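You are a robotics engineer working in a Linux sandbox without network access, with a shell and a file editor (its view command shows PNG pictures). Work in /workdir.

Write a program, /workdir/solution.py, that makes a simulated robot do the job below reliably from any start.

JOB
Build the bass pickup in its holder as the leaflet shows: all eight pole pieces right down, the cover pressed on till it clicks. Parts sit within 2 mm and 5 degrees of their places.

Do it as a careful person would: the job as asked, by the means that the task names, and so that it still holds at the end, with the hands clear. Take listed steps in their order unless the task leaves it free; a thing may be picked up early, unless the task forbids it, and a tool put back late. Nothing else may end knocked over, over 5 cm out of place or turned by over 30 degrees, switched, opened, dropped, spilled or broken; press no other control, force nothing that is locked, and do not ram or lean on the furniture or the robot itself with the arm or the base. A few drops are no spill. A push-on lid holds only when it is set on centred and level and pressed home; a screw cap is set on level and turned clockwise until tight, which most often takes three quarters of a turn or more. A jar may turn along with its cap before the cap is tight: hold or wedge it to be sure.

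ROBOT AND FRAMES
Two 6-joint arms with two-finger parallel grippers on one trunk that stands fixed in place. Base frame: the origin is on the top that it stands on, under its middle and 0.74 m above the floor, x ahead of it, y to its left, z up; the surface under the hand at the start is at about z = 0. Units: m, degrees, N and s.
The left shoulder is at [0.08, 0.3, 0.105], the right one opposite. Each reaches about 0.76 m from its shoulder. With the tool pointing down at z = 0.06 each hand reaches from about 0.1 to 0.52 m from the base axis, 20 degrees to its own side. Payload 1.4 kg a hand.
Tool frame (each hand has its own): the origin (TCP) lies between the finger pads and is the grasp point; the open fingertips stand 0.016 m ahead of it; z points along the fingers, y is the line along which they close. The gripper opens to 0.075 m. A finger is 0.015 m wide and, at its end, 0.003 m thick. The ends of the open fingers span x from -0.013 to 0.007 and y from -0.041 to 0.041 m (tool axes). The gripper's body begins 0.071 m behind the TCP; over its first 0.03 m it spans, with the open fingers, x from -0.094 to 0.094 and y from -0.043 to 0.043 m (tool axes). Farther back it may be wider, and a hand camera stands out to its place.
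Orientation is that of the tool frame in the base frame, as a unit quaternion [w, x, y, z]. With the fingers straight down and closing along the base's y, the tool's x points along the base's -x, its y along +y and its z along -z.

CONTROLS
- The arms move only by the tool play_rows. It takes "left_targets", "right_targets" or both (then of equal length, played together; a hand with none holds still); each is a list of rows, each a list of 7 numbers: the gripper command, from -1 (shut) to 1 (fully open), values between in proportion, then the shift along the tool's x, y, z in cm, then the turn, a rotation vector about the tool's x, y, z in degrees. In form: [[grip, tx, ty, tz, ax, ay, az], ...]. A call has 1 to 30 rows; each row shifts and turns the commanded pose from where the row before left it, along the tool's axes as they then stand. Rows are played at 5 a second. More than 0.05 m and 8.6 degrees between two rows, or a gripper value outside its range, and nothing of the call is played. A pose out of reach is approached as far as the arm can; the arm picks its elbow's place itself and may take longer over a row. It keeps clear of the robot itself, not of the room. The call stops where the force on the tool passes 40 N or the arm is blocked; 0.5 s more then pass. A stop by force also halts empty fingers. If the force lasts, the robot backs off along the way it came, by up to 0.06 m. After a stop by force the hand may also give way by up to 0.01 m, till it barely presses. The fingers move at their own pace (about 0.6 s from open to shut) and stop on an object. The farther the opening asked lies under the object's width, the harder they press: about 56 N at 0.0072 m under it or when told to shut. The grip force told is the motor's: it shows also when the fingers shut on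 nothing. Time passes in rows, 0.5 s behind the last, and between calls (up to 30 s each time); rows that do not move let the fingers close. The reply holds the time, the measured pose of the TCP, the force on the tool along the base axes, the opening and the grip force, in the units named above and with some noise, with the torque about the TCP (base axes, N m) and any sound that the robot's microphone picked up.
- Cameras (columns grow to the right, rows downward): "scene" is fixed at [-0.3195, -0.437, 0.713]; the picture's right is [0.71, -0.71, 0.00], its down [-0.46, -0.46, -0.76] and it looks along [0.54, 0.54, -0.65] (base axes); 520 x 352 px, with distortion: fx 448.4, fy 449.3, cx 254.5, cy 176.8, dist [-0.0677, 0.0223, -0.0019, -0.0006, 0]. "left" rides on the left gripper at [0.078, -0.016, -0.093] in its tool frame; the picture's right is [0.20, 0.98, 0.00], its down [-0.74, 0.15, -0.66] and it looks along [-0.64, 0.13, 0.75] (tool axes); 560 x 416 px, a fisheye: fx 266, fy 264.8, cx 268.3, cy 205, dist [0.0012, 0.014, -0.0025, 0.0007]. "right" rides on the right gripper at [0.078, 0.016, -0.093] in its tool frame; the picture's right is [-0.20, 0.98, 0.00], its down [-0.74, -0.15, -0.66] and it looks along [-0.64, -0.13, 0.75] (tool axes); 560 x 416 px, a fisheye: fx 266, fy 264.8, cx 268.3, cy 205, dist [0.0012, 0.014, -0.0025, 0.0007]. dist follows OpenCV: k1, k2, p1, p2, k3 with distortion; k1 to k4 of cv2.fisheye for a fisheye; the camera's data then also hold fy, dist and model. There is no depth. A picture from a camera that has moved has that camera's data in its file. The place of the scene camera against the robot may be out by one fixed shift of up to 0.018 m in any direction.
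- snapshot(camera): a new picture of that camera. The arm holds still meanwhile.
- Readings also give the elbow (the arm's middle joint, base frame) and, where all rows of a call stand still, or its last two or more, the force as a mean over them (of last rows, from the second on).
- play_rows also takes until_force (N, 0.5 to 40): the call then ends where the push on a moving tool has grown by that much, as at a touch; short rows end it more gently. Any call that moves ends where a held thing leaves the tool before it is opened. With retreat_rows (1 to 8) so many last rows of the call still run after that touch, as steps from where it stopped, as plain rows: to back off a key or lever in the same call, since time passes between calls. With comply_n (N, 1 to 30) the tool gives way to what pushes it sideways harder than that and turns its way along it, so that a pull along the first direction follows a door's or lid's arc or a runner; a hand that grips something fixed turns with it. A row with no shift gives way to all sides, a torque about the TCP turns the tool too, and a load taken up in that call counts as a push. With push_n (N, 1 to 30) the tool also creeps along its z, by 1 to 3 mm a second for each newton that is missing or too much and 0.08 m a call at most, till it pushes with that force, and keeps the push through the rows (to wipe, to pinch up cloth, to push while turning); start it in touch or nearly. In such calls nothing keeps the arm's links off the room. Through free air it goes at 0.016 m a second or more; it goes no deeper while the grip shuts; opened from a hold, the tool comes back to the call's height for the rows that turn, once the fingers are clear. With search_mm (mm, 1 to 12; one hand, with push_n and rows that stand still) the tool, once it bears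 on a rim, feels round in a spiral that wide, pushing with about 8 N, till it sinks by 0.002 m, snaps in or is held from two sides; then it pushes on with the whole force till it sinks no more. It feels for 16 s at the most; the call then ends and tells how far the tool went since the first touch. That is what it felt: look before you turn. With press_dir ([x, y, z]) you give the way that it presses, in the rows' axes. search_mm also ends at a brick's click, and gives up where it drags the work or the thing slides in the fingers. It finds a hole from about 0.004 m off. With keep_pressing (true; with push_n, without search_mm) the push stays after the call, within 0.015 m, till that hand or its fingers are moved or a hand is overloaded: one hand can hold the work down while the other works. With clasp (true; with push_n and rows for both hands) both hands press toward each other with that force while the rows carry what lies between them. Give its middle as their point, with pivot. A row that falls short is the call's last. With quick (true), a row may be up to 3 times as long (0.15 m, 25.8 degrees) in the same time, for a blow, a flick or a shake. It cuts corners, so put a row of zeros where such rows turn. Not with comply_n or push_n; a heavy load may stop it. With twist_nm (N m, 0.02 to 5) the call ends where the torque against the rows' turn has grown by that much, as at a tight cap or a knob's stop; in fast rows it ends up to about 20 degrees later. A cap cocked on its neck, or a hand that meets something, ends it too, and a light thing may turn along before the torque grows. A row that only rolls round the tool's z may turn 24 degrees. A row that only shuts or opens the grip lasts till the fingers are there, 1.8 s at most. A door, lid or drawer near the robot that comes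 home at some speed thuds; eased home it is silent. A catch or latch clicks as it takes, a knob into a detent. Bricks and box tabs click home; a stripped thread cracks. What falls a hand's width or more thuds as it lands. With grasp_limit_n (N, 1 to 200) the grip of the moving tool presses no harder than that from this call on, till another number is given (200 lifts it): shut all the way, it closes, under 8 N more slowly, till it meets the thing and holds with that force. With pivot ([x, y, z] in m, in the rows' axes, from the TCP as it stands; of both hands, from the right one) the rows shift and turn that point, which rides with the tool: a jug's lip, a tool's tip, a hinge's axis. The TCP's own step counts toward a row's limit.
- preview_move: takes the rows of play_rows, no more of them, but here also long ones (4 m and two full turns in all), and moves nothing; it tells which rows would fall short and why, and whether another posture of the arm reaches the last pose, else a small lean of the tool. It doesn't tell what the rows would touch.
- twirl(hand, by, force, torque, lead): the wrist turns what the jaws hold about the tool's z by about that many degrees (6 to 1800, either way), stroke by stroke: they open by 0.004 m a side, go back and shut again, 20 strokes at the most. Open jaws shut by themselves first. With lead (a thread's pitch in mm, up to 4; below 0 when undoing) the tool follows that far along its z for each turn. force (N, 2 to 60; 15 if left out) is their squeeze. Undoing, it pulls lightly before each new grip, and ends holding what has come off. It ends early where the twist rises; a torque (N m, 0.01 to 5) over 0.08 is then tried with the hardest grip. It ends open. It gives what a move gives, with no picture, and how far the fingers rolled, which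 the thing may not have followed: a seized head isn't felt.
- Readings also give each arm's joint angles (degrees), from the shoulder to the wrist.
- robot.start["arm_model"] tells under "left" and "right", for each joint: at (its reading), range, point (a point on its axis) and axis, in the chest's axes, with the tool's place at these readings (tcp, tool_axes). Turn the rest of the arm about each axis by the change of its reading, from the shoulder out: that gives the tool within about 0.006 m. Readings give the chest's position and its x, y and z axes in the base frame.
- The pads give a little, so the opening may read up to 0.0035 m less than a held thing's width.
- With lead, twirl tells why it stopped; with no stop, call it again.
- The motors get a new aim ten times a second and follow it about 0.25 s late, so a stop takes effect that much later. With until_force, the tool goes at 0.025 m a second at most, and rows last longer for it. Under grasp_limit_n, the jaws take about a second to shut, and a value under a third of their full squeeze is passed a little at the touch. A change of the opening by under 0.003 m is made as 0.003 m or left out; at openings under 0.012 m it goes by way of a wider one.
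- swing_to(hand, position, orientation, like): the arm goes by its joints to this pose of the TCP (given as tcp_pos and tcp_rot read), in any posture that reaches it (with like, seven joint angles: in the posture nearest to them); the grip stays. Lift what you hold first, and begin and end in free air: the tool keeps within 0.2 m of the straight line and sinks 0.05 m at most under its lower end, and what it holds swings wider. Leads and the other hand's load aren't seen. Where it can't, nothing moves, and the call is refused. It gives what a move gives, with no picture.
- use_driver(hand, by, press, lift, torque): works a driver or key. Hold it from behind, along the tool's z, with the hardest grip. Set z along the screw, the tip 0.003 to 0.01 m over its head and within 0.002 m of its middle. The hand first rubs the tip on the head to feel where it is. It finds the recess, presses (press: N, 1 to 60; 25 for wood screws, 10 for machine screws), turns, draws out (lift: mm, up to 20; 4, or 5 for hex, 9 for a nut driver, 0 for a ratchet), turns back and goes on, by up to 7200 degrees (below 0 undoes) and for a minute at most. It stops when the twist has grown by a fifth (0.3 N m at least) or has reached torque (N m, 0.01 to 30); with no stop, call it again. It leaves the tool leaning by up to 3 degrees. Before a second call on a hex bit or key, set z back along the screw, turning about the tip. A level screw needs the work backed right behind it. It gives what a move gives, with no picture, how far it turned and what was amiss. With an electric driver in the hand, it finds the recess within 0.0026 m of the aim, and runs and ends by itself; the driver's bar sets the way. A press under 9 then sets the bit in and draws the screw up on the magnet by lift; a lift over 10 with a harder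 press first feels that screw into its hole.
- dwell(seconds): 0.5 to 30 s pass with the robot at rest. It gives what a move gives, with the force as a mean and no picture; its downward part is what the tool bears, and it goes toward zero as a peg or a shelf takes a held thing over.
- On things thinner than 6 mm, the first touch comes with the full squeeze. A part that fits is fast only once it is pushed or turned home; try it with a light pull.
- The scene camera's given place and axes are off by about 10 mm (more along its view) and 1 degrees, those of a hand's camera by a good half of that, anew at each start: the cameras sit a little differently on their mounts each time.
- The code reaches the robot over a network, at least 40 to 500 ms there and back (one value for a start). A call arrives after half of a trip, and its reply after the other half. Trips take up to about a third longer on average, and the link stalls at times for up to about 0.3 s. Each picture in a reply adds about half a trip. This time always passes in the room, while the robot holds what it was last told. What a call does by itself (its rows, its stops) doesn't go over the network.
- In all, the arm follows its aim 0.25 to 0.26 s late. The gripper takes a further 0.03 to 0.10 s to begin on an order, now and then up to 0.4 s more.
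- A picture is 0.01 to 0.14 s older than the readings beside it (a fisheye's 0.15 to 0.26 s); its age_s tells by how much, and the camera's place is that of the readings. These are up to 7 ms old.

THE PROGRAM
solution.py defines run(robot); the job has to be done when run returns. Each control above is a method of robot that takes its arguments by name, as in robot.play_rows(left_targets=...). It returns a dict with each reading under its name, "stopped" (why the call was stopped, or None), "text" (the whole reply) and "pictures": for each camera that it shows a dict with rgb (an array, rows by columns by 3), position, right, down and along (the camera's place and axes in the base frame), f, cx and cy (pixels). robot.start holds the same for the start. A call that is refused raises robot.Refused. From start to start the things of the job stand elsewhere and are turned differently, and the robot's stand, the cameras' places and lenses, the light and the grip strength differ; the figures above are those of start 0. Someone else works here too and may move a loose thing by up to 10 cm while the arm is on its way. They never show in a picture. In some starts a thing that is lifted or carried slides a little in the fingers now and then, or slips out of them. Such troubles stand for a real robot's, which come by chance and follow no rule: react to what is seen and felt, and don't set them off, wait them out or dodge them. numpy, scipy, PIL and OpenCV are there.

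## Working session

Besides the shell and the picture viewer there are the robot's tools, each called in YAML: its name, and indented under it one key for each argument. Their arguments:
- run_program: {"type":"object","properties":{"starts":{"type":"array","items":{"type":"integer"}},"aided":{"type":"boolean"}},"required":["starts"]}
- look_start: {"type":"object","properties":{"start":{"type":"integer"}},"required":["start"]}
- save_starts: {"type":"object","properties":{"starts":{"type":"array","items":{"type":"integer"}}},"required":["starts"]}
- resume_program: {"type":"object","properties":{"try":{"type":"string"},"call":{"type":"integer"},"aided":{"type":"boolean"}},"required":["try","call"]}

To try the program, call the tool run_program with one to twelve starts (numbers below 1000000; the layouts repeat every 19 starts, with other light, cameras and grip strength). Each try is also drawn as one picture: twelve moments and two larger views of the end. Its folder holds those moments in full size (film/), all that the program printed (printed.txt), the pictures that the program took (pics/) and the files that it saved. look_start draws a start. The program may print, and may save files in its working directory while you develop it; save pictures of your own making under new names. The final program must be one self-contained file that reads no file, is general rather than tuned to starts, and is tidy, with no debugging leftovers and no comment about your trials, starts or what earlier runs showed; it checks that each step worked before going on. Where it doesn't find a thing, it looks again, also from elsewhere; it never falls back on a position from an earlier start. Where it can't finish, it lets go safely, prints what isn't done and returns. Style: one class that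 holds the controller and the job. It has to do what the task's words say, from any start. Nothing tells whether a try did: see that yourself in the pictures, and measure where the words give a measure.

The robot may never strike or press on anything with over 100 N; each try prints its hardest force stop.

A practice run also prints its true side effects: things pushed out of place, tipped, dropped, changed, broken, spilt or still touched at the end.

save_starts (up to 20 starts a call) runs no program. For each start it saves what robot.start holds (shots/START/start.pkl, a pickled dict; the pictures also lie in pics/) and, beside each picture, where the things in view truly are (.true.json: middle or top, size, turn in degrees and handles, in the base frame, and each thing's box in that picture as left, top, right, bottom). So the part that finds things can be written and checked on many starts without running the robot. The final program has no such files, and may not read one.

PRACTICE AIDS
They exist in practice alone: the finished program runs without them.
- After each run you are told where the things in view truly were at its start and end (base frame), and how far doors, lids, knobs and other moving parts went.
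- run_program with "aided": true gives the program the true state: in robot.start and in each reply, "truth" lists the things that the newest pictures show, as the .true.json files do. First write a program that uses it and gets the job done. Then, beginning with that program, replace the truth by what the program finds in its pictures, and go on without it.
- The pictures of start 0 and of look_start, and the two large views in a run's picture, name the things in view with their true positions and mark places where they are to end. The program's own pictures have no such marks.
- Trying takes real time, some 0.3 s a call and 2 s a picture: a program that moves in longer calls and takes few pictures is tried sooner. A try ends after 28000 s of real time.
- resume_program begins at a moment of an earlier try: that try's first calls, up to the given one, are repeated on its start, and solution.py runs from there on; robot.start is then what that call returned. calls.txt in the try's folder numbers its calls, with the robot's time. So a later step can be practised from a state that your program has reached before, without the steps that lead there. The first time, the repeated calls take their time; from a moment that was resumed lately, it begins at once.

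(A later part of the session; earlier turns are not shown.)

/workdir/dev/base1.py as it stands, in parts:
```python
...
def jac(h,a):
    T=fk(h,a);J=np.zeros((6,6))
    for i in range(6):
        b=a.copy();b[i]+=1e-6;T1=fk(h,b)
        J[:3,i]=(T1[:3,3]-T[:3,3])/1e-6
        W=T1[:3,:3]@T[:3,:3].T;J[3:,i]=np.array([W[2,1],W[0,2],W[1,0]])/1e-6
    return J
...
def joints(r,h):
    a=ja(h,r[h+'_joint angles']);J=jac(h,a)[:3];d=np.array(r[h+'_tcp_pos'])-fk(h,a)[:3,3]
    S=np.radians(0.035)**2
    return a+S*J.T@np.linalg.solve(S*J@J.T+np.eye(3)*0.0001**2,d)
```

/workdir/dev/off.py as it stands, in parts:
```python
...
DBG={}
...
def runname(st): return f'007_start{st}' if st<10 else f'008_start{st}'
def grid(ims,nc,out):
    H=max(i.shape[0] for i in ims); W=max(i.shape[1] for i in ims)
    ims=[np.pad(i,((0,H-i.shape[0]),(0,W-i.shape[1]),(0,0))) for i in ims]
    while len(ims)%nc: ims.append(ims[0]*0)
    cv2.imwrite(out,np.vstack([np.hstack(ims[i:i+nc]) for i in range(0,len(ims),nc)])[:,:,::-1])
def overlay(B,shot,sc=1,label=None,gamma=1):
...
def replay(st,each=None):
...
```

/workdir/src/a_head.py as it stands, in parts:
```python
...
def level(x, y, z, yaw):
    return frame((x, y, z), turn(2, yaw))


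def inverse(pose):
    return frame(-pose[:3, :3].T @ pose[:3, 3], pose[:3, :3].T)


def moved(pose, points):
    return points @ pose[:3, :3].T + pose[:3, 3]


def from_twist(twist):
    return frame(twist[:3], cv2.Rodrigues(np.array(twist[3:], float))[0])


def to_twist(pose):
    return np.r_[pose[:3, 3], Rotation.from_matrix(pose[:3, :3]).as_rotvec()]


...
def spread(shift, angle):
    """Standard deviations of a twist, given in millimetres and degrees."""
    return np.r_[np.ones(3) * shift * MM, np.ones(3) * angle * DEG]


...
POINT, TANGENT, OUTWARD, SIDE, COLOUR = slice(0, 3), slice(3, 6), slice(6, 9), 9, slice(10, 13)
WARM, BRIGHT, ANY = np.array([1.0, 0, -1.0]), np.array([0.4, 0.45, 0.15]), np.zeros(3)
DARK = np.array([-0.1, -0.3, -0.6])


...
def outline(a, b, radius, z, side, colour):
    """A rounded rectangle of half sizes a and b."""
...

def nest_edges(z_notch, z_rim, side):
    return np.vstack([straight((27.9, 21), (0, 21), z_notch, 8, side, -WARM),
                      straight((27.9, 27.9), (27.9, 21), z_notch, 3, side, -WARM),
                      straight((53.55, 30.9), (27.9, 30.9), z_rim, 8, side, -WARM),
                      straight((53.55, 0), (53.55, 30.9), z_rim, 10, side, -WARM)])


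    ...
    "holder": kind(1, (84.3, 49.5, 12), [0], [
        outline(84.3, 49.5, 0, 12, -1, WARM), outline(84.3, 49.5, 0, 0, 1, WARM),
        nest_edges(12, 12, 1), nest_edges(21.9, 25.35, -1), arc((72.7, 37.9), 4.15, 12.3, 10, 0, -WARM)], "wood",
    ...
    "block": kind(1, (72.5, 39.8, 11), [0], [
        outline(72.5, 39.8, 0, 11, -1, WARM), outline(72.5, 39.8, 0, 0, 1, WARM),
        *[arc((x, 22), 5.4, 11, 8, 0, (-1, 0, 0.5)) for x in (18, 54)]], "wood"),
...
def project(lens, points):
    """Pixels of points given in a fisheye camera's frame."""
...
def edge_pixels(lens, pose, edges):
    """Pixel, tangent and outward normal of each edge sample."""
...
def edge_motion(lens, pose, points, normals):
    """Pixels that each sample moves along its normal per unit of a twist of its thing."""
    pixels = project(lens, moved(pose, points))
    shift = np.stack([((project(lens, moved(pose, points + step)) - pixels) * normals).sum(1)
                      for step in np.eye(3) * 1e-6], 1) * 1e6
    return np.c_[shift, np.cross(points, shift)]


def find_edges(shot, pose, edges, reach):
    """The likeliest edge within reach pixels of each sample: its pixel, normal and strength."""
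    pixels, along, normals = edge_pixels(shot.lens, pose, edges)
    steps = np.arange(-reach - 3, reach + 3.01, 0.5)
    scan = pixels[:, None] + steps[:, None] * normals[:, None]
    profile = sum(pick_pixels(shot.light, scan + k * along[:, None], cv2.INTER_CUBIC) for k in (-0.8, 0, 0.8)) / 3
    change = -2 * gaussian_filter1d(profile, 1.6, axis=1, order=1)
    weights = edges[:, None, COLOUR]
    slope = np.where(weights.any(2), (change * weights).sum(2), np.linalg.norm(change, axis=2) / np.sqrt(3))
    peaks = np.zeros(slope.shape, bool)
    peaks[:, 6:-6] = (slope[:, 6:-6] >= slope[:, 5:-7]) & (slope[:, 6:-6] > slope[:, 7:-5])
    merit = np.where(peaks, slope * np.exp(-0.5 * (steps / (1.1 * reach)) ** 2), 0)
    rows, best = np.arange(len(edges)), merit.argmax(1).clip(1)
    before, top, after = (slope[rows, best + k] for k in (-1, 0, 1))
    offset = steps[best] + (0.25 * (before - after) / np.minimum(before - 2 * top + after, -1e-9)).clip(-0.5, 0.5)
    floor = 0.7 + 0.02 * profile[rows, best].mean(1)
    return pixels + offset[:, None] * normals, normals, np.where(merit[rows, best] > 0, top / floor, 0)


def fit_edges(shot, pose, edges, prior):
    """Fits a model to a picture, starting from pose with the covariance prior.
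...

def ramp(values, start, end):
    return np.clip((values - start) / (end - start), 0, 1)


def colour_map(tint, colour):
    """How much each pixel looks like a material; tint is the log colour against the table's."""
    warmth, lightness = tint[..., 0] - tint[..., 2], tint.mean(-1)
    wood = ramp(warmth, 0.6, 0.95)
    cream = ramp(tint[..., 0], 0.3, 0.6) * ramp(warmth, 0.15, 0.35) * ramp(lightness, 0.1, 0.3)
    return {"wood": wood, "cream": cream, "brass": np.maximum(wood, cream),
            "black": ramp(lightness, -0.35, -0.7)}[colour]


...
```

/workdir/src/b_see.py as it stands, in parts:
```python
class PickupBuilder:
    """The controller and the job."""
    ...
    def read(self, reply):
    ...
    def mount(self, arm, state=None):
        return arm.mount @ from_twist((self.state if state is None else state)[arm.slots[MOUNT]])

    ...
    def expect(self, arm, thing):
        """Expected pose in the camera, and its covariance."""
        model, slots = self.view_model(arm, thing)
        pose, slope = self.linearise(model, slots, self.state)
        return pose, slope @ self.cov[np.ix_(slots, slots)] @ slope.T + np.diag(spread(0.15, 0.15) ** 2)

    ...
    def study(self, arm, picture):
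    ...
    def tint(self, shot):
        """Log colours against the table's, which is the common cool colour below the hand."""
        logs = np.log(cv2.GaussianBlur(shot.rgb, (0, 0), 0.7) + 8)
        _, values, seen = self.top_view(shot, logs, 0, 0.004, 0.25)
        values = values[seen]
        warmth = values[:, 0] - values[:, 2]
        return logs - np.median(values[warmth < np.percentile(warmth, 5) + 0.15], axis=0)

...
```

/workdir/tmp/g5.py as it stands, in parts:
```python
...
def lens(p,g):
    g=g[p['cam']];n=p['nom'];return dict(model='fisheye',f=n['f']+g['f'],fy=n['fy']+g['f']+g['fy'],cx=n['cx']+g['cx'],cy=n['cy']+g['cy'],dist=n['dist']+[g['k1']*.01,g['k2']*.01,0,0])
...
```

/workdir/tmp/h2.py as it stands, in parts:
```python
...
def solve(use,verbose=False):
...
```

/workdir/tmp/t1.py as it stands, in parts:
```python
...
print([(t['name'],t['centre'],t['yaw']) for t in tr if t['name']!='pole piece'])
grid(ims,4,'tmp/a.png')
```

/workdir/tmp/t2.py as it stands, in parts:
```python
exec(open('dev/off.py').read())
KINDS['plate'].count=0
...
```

```bash
cd /workdir; cat > tmp/t3.py <<'E'
exec(open('dev/off.py').read())
KINDS['plate'].count=0
def tr(B,s,t,f):
    pose,prior=B.expect(s.arm,t);g=fit_edges(s,pose,f.edges,np.diag(spread(4,2)**2));g=fit_edges(s,g.pose,f.edges,np.diag(spread(2,1)**2))
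    m=to_twist(inverse(pose)@g.pose);R=B.pose(t)[:3,:3];u=pose[:3,3]/np.linalg.norm(pose[:3,3])
    print('  %-6s r%3.0f m%.2f/%.2f n%3d s%3.0f'%(t.name,1000*np.linalg.norm(pose[:3,3]),f.match,g.match,f.count,f.surprise),'miss',R@m[:3]*1000,R@m[3:]/DEG,'depth %.1f'%(1000*u@pose[:3,:3]@m[:3]),'sd',np.sqrt(np.diag(prior))/spread(1,1))
DBG['track']=tr
DBG['detect']=lambda B,s,n,g,sc,f:f and f.match>.7 and print('  det',n,g[:2,3]*1000,'%.2f'%sc,f and '%.2f'%f.match)
DBG['study']=lambda B,s,l:print('--',s.arm.name,[t.name for t in l])
B,tr=replay(int(sys.argv[1]))
for a in B.arms: print((B.state[a.slots]/np.r_[[DEG]*24,spread(1,1),spread(1,1)]).reshape(6,6))
E
python3 tmp/t3.py 11
```

```text
  det holder [325.41  69.19] 1.13 0.79
  det coil [364.55 214.36] 1.49 1.00
-- left []
  det coil [440.07 300.11] 1.37 1.00
-- left []
  holder r363 m0.84/0.85 n136 s 19 miss [-4.75 -2.87 -5.72] [1.19 0.75 0.03] depth 4.5 sd [5.73 3.39 4.41 0.63 0.53 0.28]
  coil   r303 m0.33/1.00 n136 s 29 miss [-2.24 10.16  1.51] [-0.86 -0.94 -0.07] depth -6.3 sd [0.52 0.39 0.64 0.29 0.29 0.27]
  coil   r327 m0.17/1.00 n136 s  4 miss [-14.12   1.02  -0.04] [-1.56 -0.5   0.4 ] depth -9.6 sd [1.87 1.83 0.96 0.29 0.3  0.5 ]
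  det coil [359.62 224.09] 1.48 1.00
  coil   r326 m0.17/1.00 n136 s  3 miss [-14.33   1.17  -1.8 ] [-1.65 -0.11  0.59] depth -8.4 sd [1.87 1.81 0.79 0.27 0.29 0.5 ]
  det coil [424.62 304.09] 1.47 1.00
-- left []
  holder r278 m0.56/0.47 n306 s146 miss [-11.48  17.76  -1.55] [-3.34  4.46 -1.69] depth -10.7 sd [1.61 2.54 1.17 0.34 0.38 0.22]
  det holder [305.02  93.58] 1.44 0.98
  det block [ 307.55 -116.9 ] 1.70 0.96
-- left []
  holder r207 m0.84/0.84 n270 s 94 miss [ 1.91  5.39 -4.97] [-0.04  1.09  0.33] depth 4.1 sd [1.23 1.26 0.81 0.28 0.26 0.23]
  block  r315 m0.90/0.72 n200 s100 miss [ 6.65 -6.97 -9.53] [2.94 0.57 1.2 ] depth 12.3 sd [1.3  1.51 1.19 0.3  0.27 0.27]
  coil   r242 m1.00/1.00 n108 s 34 miss [ 2.26 -2.59 -4.92] [0.53 1.26 0.29] depth 3.8 sd [1.44 1.06 0.82 0.29 0.32 0.29]
  coil   r317 m1.00/1.00 n 68 s 20 miss [ 0.37  0.42 -2.02] [0.63 0.96 0.37] depth 1.7 sd [0.4  0.44 0.47 0.25 0.23 0.33]
  det holder [318.3   89.49] 1.48 0.85
  block  r320 m0.90/0.72 n200 s 53 miss [ 1.31 -6.38 -4.47] [2.84 0.34 0.9 ] depth 7.8 sd [1.06 0.62 0.41 0.21 0.2  0.24]
-- left []
  holder r229 m0.72/0.73 n280 s 29 miss [-2.84  0.34  0.67] [ 0.51  1.16 -0.25] depth -0.7 sd [0.96 1.02 0.58 0.25 0.24 0.21]
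  coil   r178 m1.00/1.00 n 40 s  4 miss [-0.82  0.46  3.38] [0.83 0.6  0.46] depth -3.5 sd [0.29 0.31 0.35 0.23 0.22 0.23]
-- left []
  det block [ 302.71 -128.81] 1.79 0.96
  det cover [ 382.32 -171.39] 1.59 0.99
-- right []
-- right []
  block  r320 m0.78/0.78 n138 s 24 miss [ 3.23 12.71 -2.97] [-1.05 -0.61 -0.47] depth 10.9 sd [5.49 3.98 4.11 0.62 0.54 0.26]
  cover  r350 m0.67/1.00 n168 s144 miss [-2.47 -7.6   2.84] [ 1.72 -0.51  0.07] depth -6.9 sd [0.52 0.35 0.63 0.28 0.27 0.27]
  det cover [ 391.17 -183.77] 1.48 1.00
-- right []
  block  r271 m0.60/0.66 n200 s 80 miss [-10.08  -4.09   7.88] [4.87 5.19 0.25] depth -12.5 sd [2.23 2.74 2.42 0.45 0.53 0.22]
  cover  r330 m1.00/1.00 n132 s 71 miss [-10.99   2.58   4.13] [3.85 0.51 0.52] depth -10.9 sd [2.38 2.65 2.76 0.45 0.55 0.3 ]
  det cover [ 377.16 -182.83] 1.26 1.00
  block  r268 m0.49/0.61 n200 s 90 miss [ -6.56  -5.87 -10.17] [ 0.75 -0.57 -0.3 ] depth 4.0 sd [1.47 2.35 0.55 0.25 0.32 0.22]
-- right ['block']
  cover  r264 m0.37/0.62 n168 s 27 miss [-2.92 -5.47 -4.42] [ 0.84 -0.34  0.37] depth 3.2 sd [1.99 1.27 0.97 0.28 0.36 0.35]
  det holder [313.15  78.14] 1.40 0.81
  cover  r262 m0.34/0.98 n168 s 36 miss [-1.26  7.54 -2.96] [ 0.98 -0.22  0.65] depth 0.2 sd [1.57 0.94 0.5  0.24 0.23 0.34]
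  det block [ 289.97 -124.21] 1.54 0.97
  cover  r264 m0.99/0.97 n168 s 56 miss [-3.31  5.57 -1.47] [0.62 0.03 0.54] depth -1.9 sd [1.51 0.84 0.35 0.23 0.21 0.34]
-- right []
  holder r360 m0.86/0.80 n 74 s 41 miss [-2.78  5.43  4.48] [-0.19  0.78 -0.8 ] depth 2.8 sd [0.99 1.24 0.97 0.26 0.25 0.25]
  block  r205 m0.94/0.94 n186 s164 miss [2.03 0.97 3.48] [ 0.55 -0.19 -0.08] depth -2.9 sd [0.49 0.47 0.45 0.24 0.21 0.23]
  cover  r198 m0.91/0.91 n158 s 62 miss [2.23 1.63 2.12] [ 0.79 -0.74 -0.  ] depth -0.6 sd [0.57 0.55 0.59 0.23 0.21 0.25]
  det block [ 293.44 -123.13] 1.75 0.93
  cover  r197 m0.92/0.91 n162 s 17 miss [ 0.11  0.55 -0.77] [ 0.84 -0.45 -0.2 ] depth 0.9 sd [0.29 0.31 0.36 0.22 0.2  0.23]
-- right []
[[  0.52   0.72   1.77  -2.48   2.13  -2.7 ]
 [ -0.07  -0.1   -0.07  -0.24   0.01  -0.09]
 [  0.    -0.08  -0.05  -2.    -0.11   0.  ]
 [  0.    -0.02   0.03  -0.02   0.01  -0.  ]
 [-16.01   2.12   7.86   0.03  -1.6    0.04]
 [  2.76  -1.43  -2.37   0.02   0.06  -0.04]]
[[  2.17  -2.48   0.08   5.37  -1.08  -1.37]
 [ -0.25   0.03  -0.04  -0.05   0.01   0.02]
 [  0.    -0.35   0.3    0.85  -0.38   0.  ]
 [ -0.     0.01   0.    -0.07  -0.01  -0.  ]
 [ 16.22  -2.29 -10.17   0.16   0.23   0.06]
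 [  2.63  -2.99  -4.18   0.11   0.24  -0.54]]
```

```bash
cd /workdir; python3 - <<'E'
import pickle,numpy as np
np.set_printoptions(precision=2,suppress=True)
V,cs=pickle.load(open('tmp/fing.pkl','rb'))
for c in cs[2:4]: print(c[0],c[1],c[2]*([1e3]*3+[57.3]*3))
E
cat > tmp/t4.py <<'E'
exec(open('dev/off.py').read())
KINDS['plate'].count=0
ims=[]
def each(B,s,k):
    if k in (0,3): ims.append(overlay(B,s,2.5,k)[400:,100:1300])
B,tr=replay(int(sys.argv[1]),each)
grid(ims,1,'tmp/a.png')
E
python3 tmp/t4.py 11
```

```text
1 left [-0.48 -3.18 -5.19  0.35  0.12 -0.08]
1 right [ 8.92  0.58  0.8  -0.79  0.55  0.1 ]
```

View /workdir/tmp/a.png

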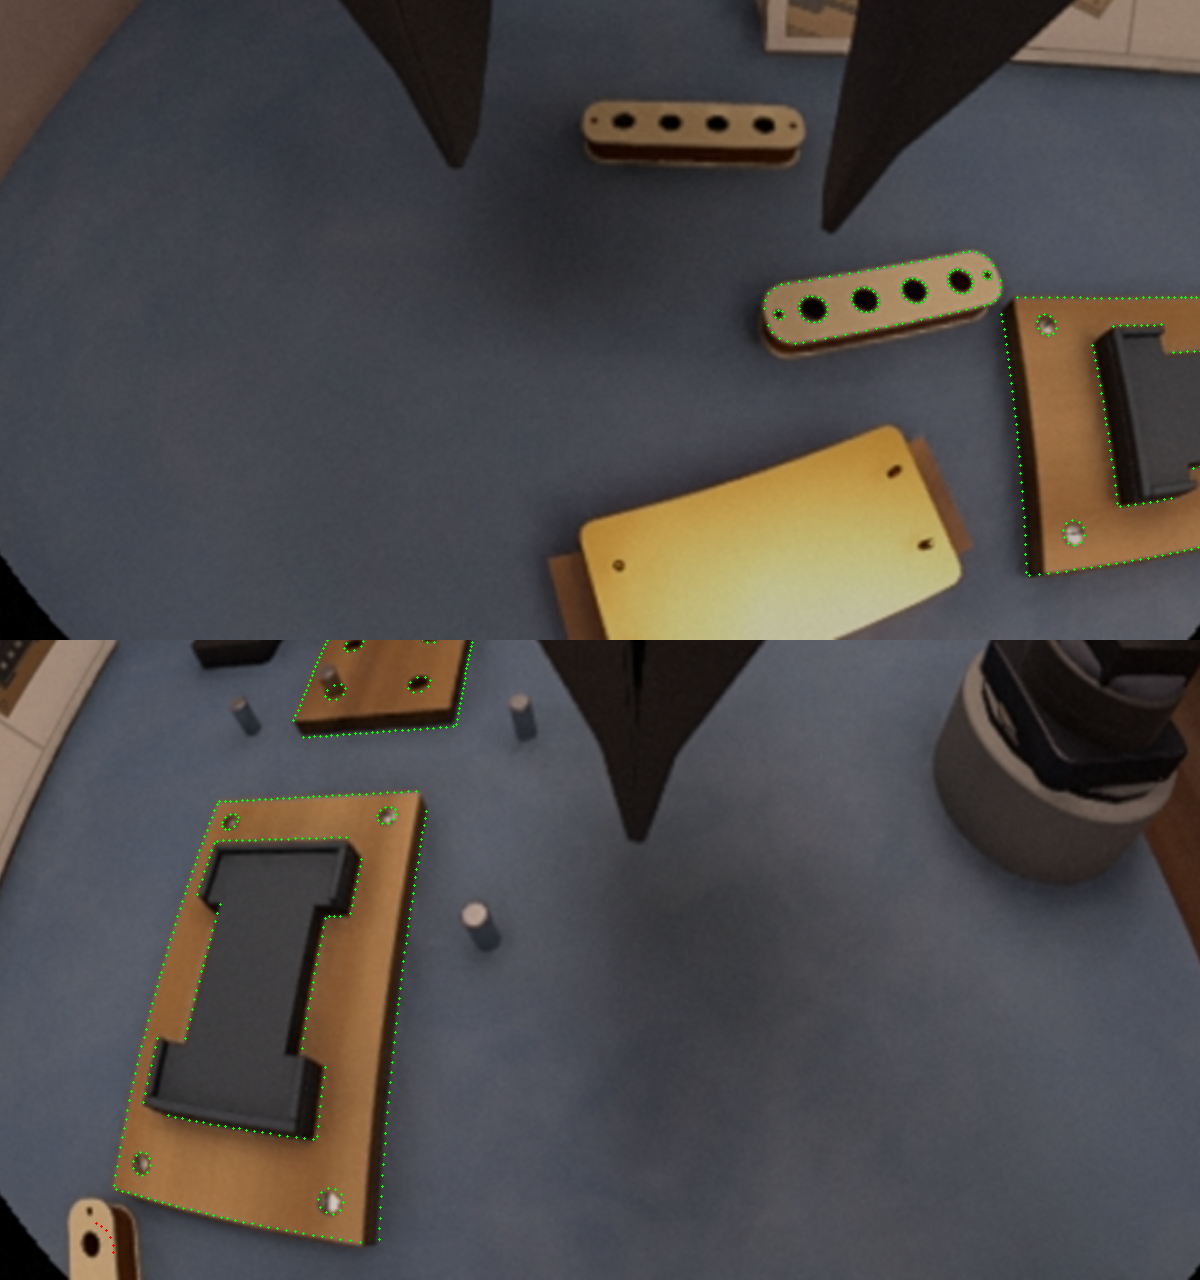

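```bash
cd /workdir; cat > tmp/u1.py <<'E'
exec(open('dev/off.py').read())
from scipy.optimize import least_squares
import copy
KINDS['plate'].count=0
_cm=colour_map
def colour_map(t,c):
    if c=='cream': return ramp(t[...,0],0.25,0.5)*ramp(t[...,0]-t[...,2],0.15,0.35)*ramp(t.mean(-1),-0.05,0.15)
    return _cm(t,c)
NM={'pickup baseplate':'plate','pickup coil':'coil','pickup cover':'cover','pole block':'block','pole piece':'pole'}
SV=pickle.load(open('tmp/sv.pkl','rb'));out={}
for st in range(int(sys.argv[1]),19,2):
    L=pickle.load(open(f'/workdir/runs/{runname(st)}/log.pkl','rb'));start=pickle.load(open(f'/workdir/shots/{st}/start.pkl','rb'))
    B=PickupBuilder(Record(start=start));views=[]
    TH=[(NM[t['name']],level(*t['centre'][:2],0,t['yaw']*DEG)) for t in SV[st]['tr'] if NM.get(t['name']) in ('coil','cover','block')]
    TH.append(('holder',level(*(inverse(SV[st]['W'])@SV[st]['holder'])[:2,3],0,np.pi/2)))
    for n,k,r,note in L:
        if n!='snapshot': B.read(r);continue
        arm=B.arms[k['camera']=='right'];arm.command=note[2];B.things=[]
        KINDS_count={k:KINDS[k].count for k in KINDS}
        for k in KINDS: KINDS[k].count=0
        s=B.study(arm,r['pictures'][arm.name])
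        for k in KINDS: KINDS[k].count=KINDS_count[k]
        x0,P0=B.state.copy(),B.cov.copy()
        s=B.study(arm,r['pictures'][arm.name]);s=B.study(arm,r['pictures'][arm.name]);obs=[]
        for t in B.things:
            if id(t) not in s.fits: continue
            f=s.fits[id(t)];f=fit_edges(s,f.pose,f.edges,np.diag(spread(3,2)**2))
            if f.match<0.75: continue
            c=[(np.linalg.norm(T[:2,3]-B.pose(t)[:2,3]),j) for j,(nm,T) in enumerate(TH) if nm==t.name]
            if c and min(c)[0]<0.05:
                j=min(c)[1];flip=TH[j][1][:3,0]@B.pose(t)[:3,0]<0
                i,m,nn=f.edges[:,POINT],*find_edges(s,f.pose,f.edges,1.5)[:2]
                ok=abs(((m-project(s.lens,moved(f.pose,i)))*nn).sum(1))<0.7
                obs.append((j,i[ok]*([-1,-1,1] if flip else 1),m[ok],nn[ok],f.pose@level(0,0,0,np.pi*flip)))
        B.state,B.cov=x0,P0;B.things=[]
        views.append(dict(arm=arm.name,q=arm.joints.copy(),c=note[2],obs=obs,lens={k:v for k,v in s.lens.items() if k!='rgb'},X=B.mount(arm)))
    for v in views: v['X']=B.mount(B.arms[v['arm']=='right'])
    out[st]=(TH,views);print(st,[len(v['obs']) for v in views],flush=True)
pickle.dump(out,open(f'tmp/u1_{sys.argv[1]}.pkl','wb'))
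E
export OMP_NUM_THREADS=1 OPENBLAS_NUM_THREADS=1; (python3 tmp/u1.py 0 > tmp/o0 2>&1 & python3 tmp/u1.py 1 > tmp/o1 2>&1; wait); cat tmp/o0 tmp/o1
```

```text
0 [1, 0, 2, 3, 3, 1, 1, 0, 2, 2, 3, 2]
2 [1, 0, 1, 1, 2, 1, 1, 0, 2, 0, 2, 2]
4 [2, 1, 1, 1, 2, 3, 1, 0, 1, 3, 4, 2]
6 [1, 0, 2, 2, 3, 3, 2, 0, 2, 2, 3, 2]
8 [2, 0, 1, 2, 1, 2, 1, 0, 2, 0, 3, 3]
10 [1, 0, 1, 2, 2, 2, 1, 0, 2, 1, 4, 2]
12 [2, 0, 2, 2, 3, 2, 2, 0, 2, 0, 4, 3]
14 [1, 0, 2, 1, 3, 2, 0, 0, 0, 3, 4, 1]
16 [1, 0, 2, 2, 3, 2, 2, 0, 2, 2, 3, 3]
18 [1, 0, 1, 2, 2, 2, 2, 2, 2, 2, 3, 1]
1 [3, 1, 1, 2, 4, 2, 1, 0, 1, 2, 3, 3]
3 [1, 0, 3, 2, 2, 2, 0, 0, 0, 1, 3, 1]
5 [1, 0, 2, 1, 3, 2, 1, 0, 0, 2, 4, 1]
7 [1, 1, 1, 1, 3, 2, 2, 0, 2, 0, 3, 3]
9 [1, 0, 1, 2, 2, 3, 2, 0, 1, 1, 2, 3]
11 [3, 1, 2, 1, 2, 0, 2, 0, 2, 2, 3, 2]
13 [1, 0, 1, 2, 3, 3, 1, 0, 1, 1, 2, 2]
15 [1, 0, 0, 2, 1, 1, 2, 0, 3, 1, 4, 3]
17 [2, 0, 2, 2, 3, 3, 0, 0, 0, 1, 3, 1]
```

```bash
cd /workdir; cat > tmp/u2.py <<'E'
exec(open('dev/off.py').read())
from scipy.optimize import least_squares
D={**pickle.load(open('tmp/u1_0.pkl','rb')),**pickle.load(open('tmp/u1_1.pkl','rb'))}
out={}
for st in sorted(D):
    TH,views=D[st];views=[v for v in views if v['obs']];nt=len(TH)
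    C0=[v['obs'][0][4]@inverse(TH[v['obs'][0][0]][1]) for v in views]
    def res(x,lens=True):
        r=[x[:3*nt]/np.tile([.4,.4,.4],nt)*np.repeat([1 if t[0]!='holder' else .05 for t in TH],3)*.5]
        for i,v in enumerate(views):
            k=x[-6:][3*(v['arm']=='right'):][:3];l=dict(v['lens']);l['f']=l['f']*(1+k[0]/100);l['fy']=l['fy']*(1+k[0]/100);l['cx']=l['cx']+k[1];l['cy']=l['cy']+k[2]
            C=from_twist(x[3*nt+6*i:][:6]*spread(1,1))@C0[i]
            for j,P,m,n,_ in v['obs']:
                r.append(((project(l,moved(C@TH[j][1]@level(x[3*j]*MM,x[3*j+1]*MM,0,x[3*j+2]*DEG),P))-m)*n).sum(1))
        r.append(x[-6:]/(np.array([2,5,5]*2) if lens else 1e-4))
        return np.concatenate(r)
    x=np.zeros(3*nt+6*len(views)+6);txt=''
    for lens in (False,True):
        o=least_squares(res,x,loss='soft_l1',f_scale=0.4,args=(lens,),max_nfev=25,x_scale='jac');x=o.x
        cov=np.linalg.inv(o.jac.T@o.jac)*0.3**2
        txt+=' rms %.3f'%(1.48*np.median(abs(o.fun[3*nt:-6])))
        out[st,lens]=[(v,inverse(from_twist(x[3*nt+6*i:][:6]*spread(1,1))@C0[i]),cov[3*nt+6*i:,3*nt+6*i:][:6,:6]) for i,v in enumerate(views)]
    print(st,txt,x[-6:],np.sqrt(np.diag(cov))[-6:],flush=True)
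pickle.dump(out,open('tmp/u2.pkl','wb'))
E
time python3 tmp/u2.py
```

```text
0  rms 0.168 rms 0.164 [ 0.1  -1.41  0.36 -0.45  0.02 -0.01] [0.12 0.78 0.53 0.17 0.79 0.54]
1  rms 0.179 rms 0.177 [-0.17 -5.45  0.63  2.22 15.53 -3.82] [0.1  0.67 0.5  0.22 1.16 0.68]
2  rms 0.121 rms 0.119 [-0.08 -1.26 -0.17  0.46  0.46 -4.1 ] [0.27 1.33 0.93 0.27 1.02 1.04]
3  rms 0.236 rms 0.224 [ 1.   -7.34 -1.79  6.57 -2.19 21.33] [0.17 1.02 0.63 0.26 1.63 2.04]
4  rms 0.185 rms 0.185 [ 0.05 -1.87  0.98  0.62 -3.08  2.  ] [0.12 0.59 0.53 0.2  0.96 0.72]
5  rms 0.154 rms 0.163 [-1.07 -2.34 -0.53  1.84  1.85  1.26] [0.13 0.82 0.5  0.22 1.15 0.69]
6  rms 0.182 rms 0.184 [-0.28  5.29  1.36  0.47 -1.44 -3.78] [0.12 1.02 0.59 0.14 0.84 0.59]
7  rms 0.193 rms 0.176 [ 0.17  2.7   0.14  0.56 -5.18 -6.24] [0.17 1.36 0.78 0.16 1.01 0.62]
8  rms 0.178 rms 0.176 [ 0.07 -3.21  0.83  0.29  5.09 -0.39] [0.19 0.89 0.89 0.18 0.98 0.59]
9  rms 0.167 rms 0.162 [-0.36 -1.99  0.12 -0.17  1.28  1.52] [0.15 1.07 0.64 0.19 0.91 0.72]
10  rms 0.140 rms 0.136 [-0.77  1.32  1.   -0.36  0.59 -0.02] [0.32 1.28 1.14 0.13 0.73 0.54]
11  rms 0.210 rms 0.212 [  0.4   -0.11   1.88   0.17  -1.32 -14.37] [0.23 0.7  0.86 0.16 0.83 0.63]
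12  rms 0.213 rms 0.230 [ 0.11 -0.11 -0.37  1.37 -0.73 -7.74] [0.12 0.58 0.61 0.13 0.64 0.54]
13  rms 0.147 rms 0.160 [-1.93  0.79 -2.04  0.14  1.69 -2.1 ] [0.17 0.94 0.72 0.25 1.34 1.39]
14  rms 0.186 rms 0.187 [-0.73 -2.8   1.08  0.74 -2.58  0.93] [0.11 0.81 0.45 0.15 0.81 0.54]
15  rms 0.198 rms 0.193 [-0.92 -2.93  0.25 -0.45  2.53 -5.88] [0.42 1.87 1.13 0.15 0.81 0.55]
16  rms 0.155 rms 0.154 [ 0.15 -0.95 -1.85  0.31 -0.18 -2.23] [0.13 0.96 0.75 0.16 0.75 0.72]
17  rms 0.153 rms 0.149 [ 0.11  0.91  0.69 -0.27  8.54  5.78] [0.14 0.79 0.66 0.26 1.85 0.88]
18  rms 0.199 rms 0.192 [-0.39 -3.16  2.69 -1.04  0.14 -5.16] [0.31 1.91 0.9  0.14 0.67 0.58]
real	0m41.522s
user	1m21.793s
sys	0m0.148s
```

```bash
cd /workdir; cat > tmp/u3.py <<'E'
exec(open('dev/off.py').read())
D={**pickle.load(open('tmp/u1_0.pkl','rb')),**pickle.load(open('tmp/u1_1.pkl','rb'))};U=pickle.load(open('tmp/u2.pkl','rb'))
bad=[]
for st in D:
    TH,views=D[st];idx=[i for i,v in enumerate(views) if v['obs']]
    for i,(v,C,cov) in zip(idx,U[st,False]):
        if len(v['obs'])<2: continue
        for j,P,m,n,T in v['obs']:
            W=C@T;e=to_twist(inverse(TH[j][1])@W)/spread(1,1);bad.append((np.linalg.norm(e[2:5]*[1,2,2]),st,i,j,TH[j][0],e,T,np.linalg.norm(T[:3,3])))
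bad.sort(key=lambda b:-b[0]);ims=[]
for nm in KINDS:
    e=np.array([b[5] for b in bad if b[4]==nm])
    if len(e): print(nm,len(e),'median',np.median(e,0),'mad',1.48*np.median(abs(e-np.median(e,0)),0))
for b in bad[:12]:
    _,st,i,j,nm,e,T,r=b;print(st,i,nm,e,r.round(2))
    p=[r['pictures'][k['camera']] for n,k,r,note in pickle.load(open(f'runs/{runname(st)}/log.pkl','rb')) if n=='snapshot'][i]
    im=cv2.resize(np.ascontiguousarray(p['rgb'][::-1,::-1]),None,fx=3,fy=3,interpolation=cv2.INTER_CUBIC)
    o=[o for o in D[st][1][i]['obs'] if o[0]==j][0];uv=project(p,moved(T,o[1]));uv=((np.array([559.5,415.5])-uv)*3).astype(int)
    for u in uv: cv2.circle(im,tuple(map(int,u)),1,(0,255,0),-1)
    c=uv.mean(0).astype(int).clip([230,170],[1680-230,1248-170]);ims.append(im[c[1]-170:c[1]+170,c[0]-230:c[0]+230])
grid(ims,4,'tmp/a.png')
E
python3 tmp/u3.py
```

```text
holder 67 median [-0.15 -0.08 -0.03 -0.07  0.08 -0.11] mad [1.63 0.4  0.27 0.18 0.2  0.2 ]
block 43 median [ 0.08 -0.1  -0.1   0.37 -0.02  0.02] mad [0.96 0.44 0.64 0.61 0.3  0.54]
coil 122 median [-0.11  0.03 -0.13 -0.05 -0.03  0.02] mad [0.95 0.75 0.81 0.36 0.37 0.45]
cover 64 median [ 0.49  0.36 -0.2   0.04  0.23  0.23] mad [1.11 0.66 0.66 0.41 0.5  0.48]
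11 9 holder [-6.26  3.73  5.84  1.7   0.97 -0.73] 0.35
3 3 cover [-3.44 -9.36  6.38 -1.27  0.46 -1.12] 0.38
8 8 cover [-0.91  1.35 -1.23  0.71  2.64  1.68] 0.34
14 4 block [ 8.07  1.06 -4.3   1.06  1.32 -0.11] 0.29
5 4 block [ 7.84  1.81 -4.84  1.1   0.56 -0.21] 0.28
1 4 block [ 5.05 -0.86 -0.84  0.37  2.61 -0.36] 0.32
11 9 cover [ 3.46 -4.11  3.66 -1.89 -0.37 -0.45] 0.32
11 8 cover [ 2.5   0.79 -0.71  0.69  2.53  1.83] 0.34
1 9 coil [-3.67  2.77 -2.7   1.98  0.91  1.06] 0.38
18 3 coil [-6.08  2.09 -4.35  0.9   0.93  0.15] 0.38
13 4 block [10.28 -0.03  0.03  0.54  2.4   0.39] 0.37
11 8 block [-1.32  0.3  -3.67  1.44  0.63  1.49] 0.33
```

View /workdir/tmp/a.png

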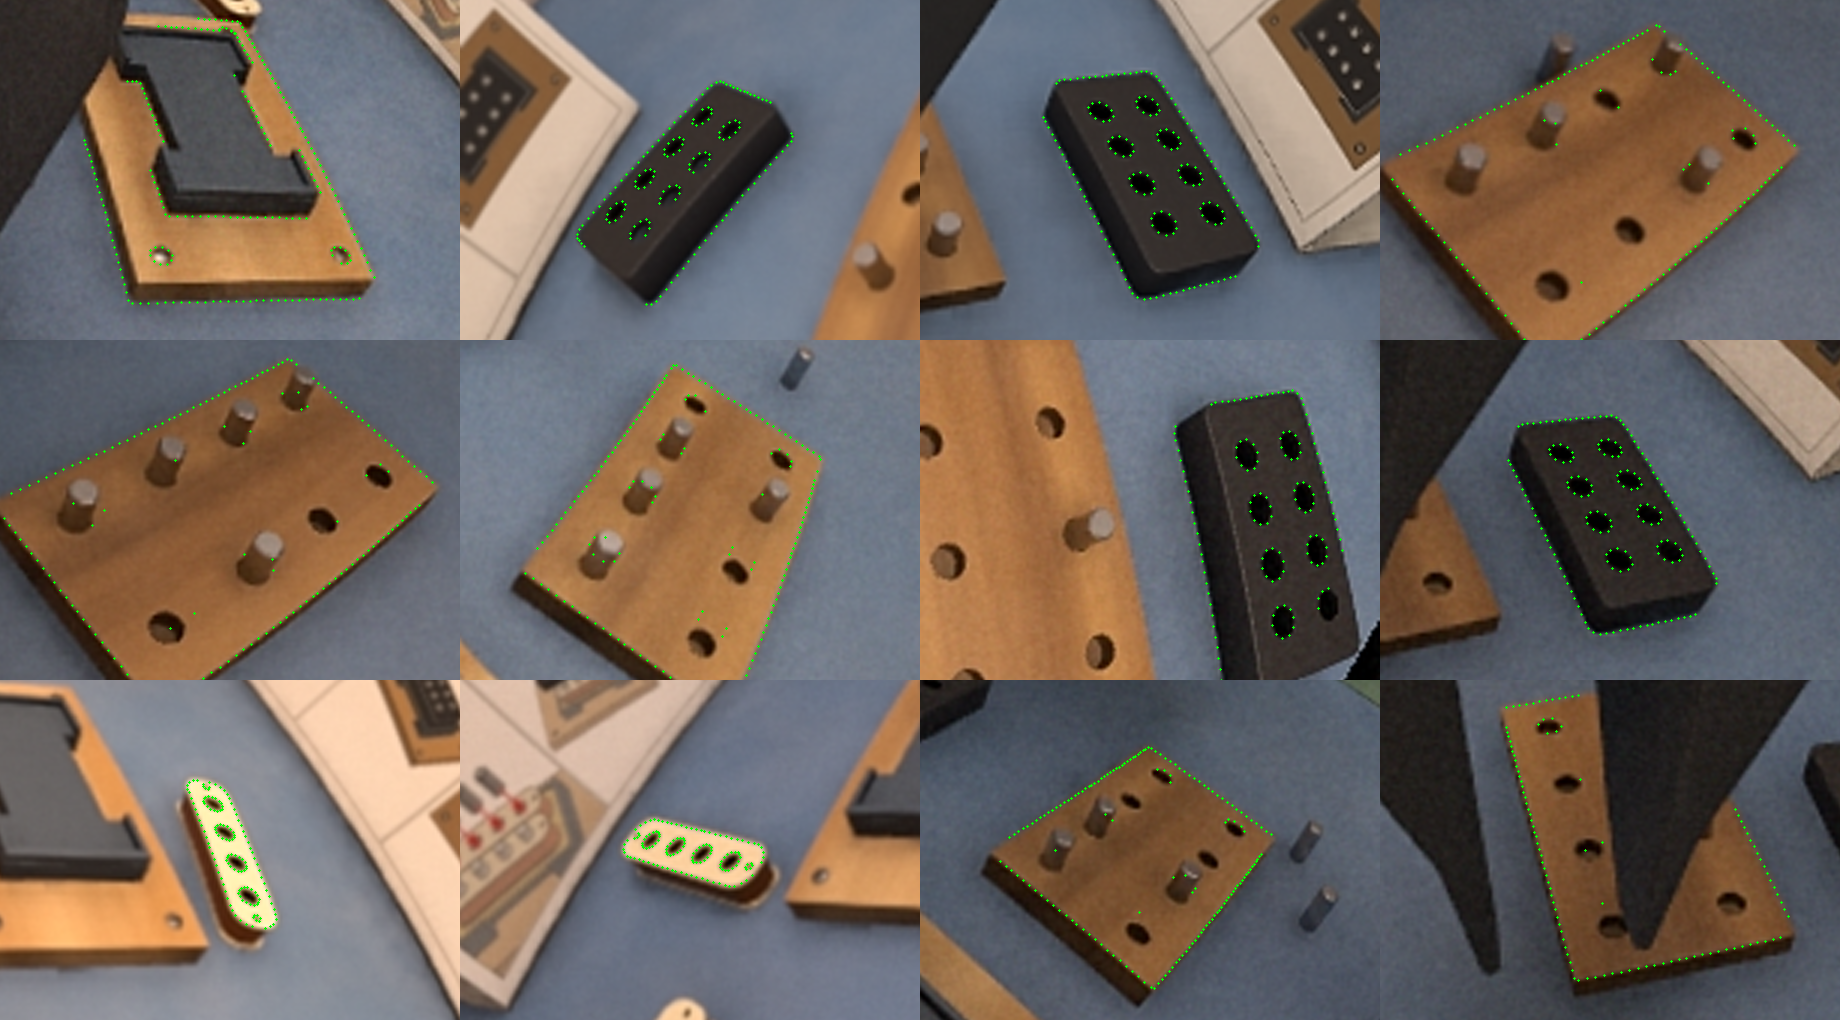

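```bash
cd /workdir; python3 - <<'E'
import re
s=open('src/a_head.py').read()
s=s.replace('''DARK = np.array([-0.1, -0.3, -0.6])
''','''DARK, BROWN, LIT = np.array([-0.1, -0.3, -0.6]), np.array([0.3, 0, -1.0]), np.array([0.2, 0.2, 0.8])
''')
s=s.replace('''def nest_edges(''','''def board_edges(a, b, height):
    return np.vstack([outline(a, b, 0, height, -1, WARM), outline(a, b, 0, height, 1, LIT), outline(a, b, 0, 0, 1, BROWN)])


def nest_edges(''')
s=s.replace("outline(84.3, 49.5, 0, 12, -1, WARM), outline(84.3, 49.5, 0, 0, 1, WARM),","board_edges(84.3, 49.5, 12),")
s=s.replace("outline(72.5, 39.8, 0, 11, -1, WARM), outline(72.5, 39.8, 0, 0, 1, WARM),","board_edges(72.5, 39.8, 11),")
a=s.index("    floor = 0.7");b=s.index("def ramp(")
s=s[:a]+'''    brightness = profile[rows, best].mean(1) + 1
    strength = np.where(merit[rows, best] > 0, top / (0.7 + 0.02 * brightness), 0)
    return pixels + offset[:, None] * normals, normals, strength, np.tanh(4 * change[rows, best].mean(1) / brightness)


def fit_edges(shot, pose, edges, prior):
    """Fits a model to a picture, starting from pose with the covariance prior.

    A seventh unknown lets the bright side of all edges swell.  Gives the pose in the camera's
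    frame, the edges' information matrix and remaining pull there, and the share of the samples
    that found their edge."""
    points = edges[:, POINT]
    motion = edge_motion(shot.lens, pose, points, edge_pixels(shot.lens, pose, edges)[2])
    doubt = np.sqrt(np.percentile(((motion @ prior) * motion).sum(1), 80))
    stiffness, guess = np.diag([0.0] * 6 + [0.25 ** -2]), np.zeros(7)
    stiffness[:6, :6] = np.linalg.inv(prior)
    for reach in [r for r in (12, 8, 5) if r < 4 * doubt] + [3, 2, 1.5]:
        current = pose @ from_twist(guess[:6])
        found, normals, strength, swell = find_edges(shot, current, edges, reach)
        trust = ramp(strength, 0.75, 2.25)
        motion = np.c_[edge_motion(shot.lens, current, points, normals), swell]
        for scale in max(reach / 4, 0.4) * np.array([2.5, 1.5, 1, 1, 1]):
            pixels = project(shot.lens, moved(pose @ from_twist(guess[:6]), points))
            miss = ((found - pixels) * normals).sum(1) - swell * guess[6]
            weighted = motion.T * trust / (scale ** 2 + miss ** 2) * min(1, 60 / len(edges))
            information, pull = weighted @ motion, weighted @ miss
            step = np.linalg.solve(information + stiffness, pull - stiffness @ guess)
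            guess = guess + step
    pull = pull - information @ step
    coupling = information[:6, 6] / (information[6, 6] + stiffness[6, 6])
    return Record(pose=pose @ from_twist(guess[:6]), information=information[:6, :6] - np.outer(coupling, information[6, :6]),
                  pull=pull[:6], match=float(np.mean((abs(miss) < 0.7) * trust)), count=len(edges), edges=edges, swell=guess[6])


'''+s[b:]
s=s.replace("cream = ramp(tint[..., 0], 0.3, 0.6) * ramp(warmth, 0.15, 0.35) * ramp(lightness, 0.1, 0.3)","cream = ramp(tint[..., 0], 0.25, 0.5) * ramp(warmth, 0.15, 0.35) * ramp(lightness, -0.05, 0.15)")
open('src/a_head.py','w').write(s)
E
export OMP_NUM_THREADS=1 OPENBLAS_NUM_THREADS=1; (python3 tmp/u1.py 0 > tmp/o0 2>&1 & python3 tmp/u1.py 1 > tmp/o1 2>&1; wait); tail -n2 tmp/o0;  python3 tmp/u2.py | cut -c1-75; python3 tmp/u3.py
```

```text
16 [1, 0, 2, 2, 4, 2, 2, 0, 2, 4, 4, 4]
18 [1, 0, 1, 3, 2, 2, 2, 2, 2, 2, 3, 2]
0  rms 0.181 rms 0.183 [-0.24 -0.26  1.16 -0.14 -2.22  2.22] [0.08 0.58 0.3
1  rms 0.156 rms 0.153 [-0.15  0.29  1.41  0.07 -2.69 -0.14] [0.08 0.5  0.3
2  rms 0.155 rms 0.153 [-0.5  -1.56  0.32 -0.55 -4.24 -1.52] [0.12 0.86 0.5
3  rms 0.189 rms 0.176 [-0.22  4.32 -1.18  0.7  -6.63  3.28] [0.12 0.72 0.4
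4  rms 0.185 rms 0.180 [-0.12  1.78  0.63  0.18 -2.63  1.18] [0.08 0.46 0.3
5  rms 0.158 rms 0.159 [-0.36  1.28 -0.08  0.29 -2.78  0.54] [0.09 0.63 0.3
6  rms 0.169 rms 0.167 [ 0.05 -2.49  0.52 -0.23 -3.22 -0.52] [0.08 0.75 0.4
7  rms 0.178 rms 0.175 [-0.25 -3.01  1.63 -0.26 -3.06  0.51] [0.09 0.83 0.4
8  rms 0.152 rms 0.155 [-0.2   0.86 -1.24 -0.3  -1.84 -0.07] [0.12 0.67 0.5
9  rms 0.184 rms 0.182 [-0.32 -1.5   0.25 -0.32 -3.34 -0.26] [0.09 0.8  0.4
10  rms 0.159 rms 0.155 [ 0.52  1.65  0.53 -0.28  0.04 -0.84] [0.17 0.75 0.
11  rms 0.172 rms 0.169 [-0.    1.77  0.13 -0.12 -2.02  0.3 ] [0.09 0.54 0.
12  rms 0.176 rms 0.170 [ 0.03 -1.13  1.81 -0.29 -2.26  1.44] [0.08 0.53 0.
13  rms 0.172 rms 0.170 [ 0.19 -0.48  0.08 -0.33 -0.48  2.05] [0.1  0.73 0.
14  rms 0.185 rms 0.180 [-0.26  2.29  1.    0.19 -3.57  1.75] [0.08 0.58 0.
15  rms 0.194 rms 0.192 [-0.49 -1.31 -0.07 -0.28 -1.35 -0.44] [0.16 0.9  0.
16  rms 0.167 rms 0.169 [-0.46 -2.11  0.83 -0.05 -2.36  1.31] [0.09 0.77 0.
17  rms 0.154 rms 0.155 [-0.06 -0.02  0.41  0.27 -1.34  0.03] [0.09 0.54 0.
18  rms 0.163 rms 0.156 [-0.49  5.48 -0.06 -0.53 -0.91  0.16] [0.2  1.06 0.
holder 102 median [-1.21  0.07  0.17  0.08  0.01 -0.02] mad [1.64 0.39 0.24 0.12 0.12 0.09]
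block 76 median [-0.36 -0.1   0.22  0.18 -0.09 -0.1 ] mad [0.29 0.17 0.28 0.21 0.17 0.17]
coil 134 median [ 0.07  0.02 -0.6  -0.06 -0.06  0.09] mad [0.77 0.83 0.61 0.27 0.21 0.39]
cover 68 median [-0.6   0.78 -0.93  0.16  0.14  0.07] mad [0.88 0.47 0.5  0.27 0.39 0.37]
10 11 coil [ 0.72  1.9  -1.25 -1.07 -0.23 -0.31] 0.31
18 5 coil [-1.57  2.68 -1.94 -0.5   0.57  0.86] 0.3
17 2 coil [ 2.28 -2.21 -1.97  0.14 -0.4   0.7 ] 0.36
18 7 cover [ 1.48  0.44 -1.48 -0.03 -0.74 -0.1 ] 0.3
11 8 cover [-2.13  1.34 -1.71  0.33  0.45 -0.13] 0.34
8 8 cover [-1.37  1.47 -1.54  0.46  0.49 -0.15] 0.34
5 2 coil [-0.43 -1.49  1.51 -0.37  0.58  0.73] 0.33
16 2 coil [-2.03  0.18 -1.72 -0.08  0.5  -0.45] 0.32
4 11 cover [-1.86  0.91 -1.52  0.38  0.52 -0.06] 0.26
6 8 cover [-1.92  1.23 -1.48  0.17  0.57  0.5 ] 0.35
6 6 cover [-1.7   1.05 -1.45  0.23  0.57  0.58] 0.3
7 5 coil [-2.01  0.66 -1.37 -0.62  0.22  0.13] 0.29
```

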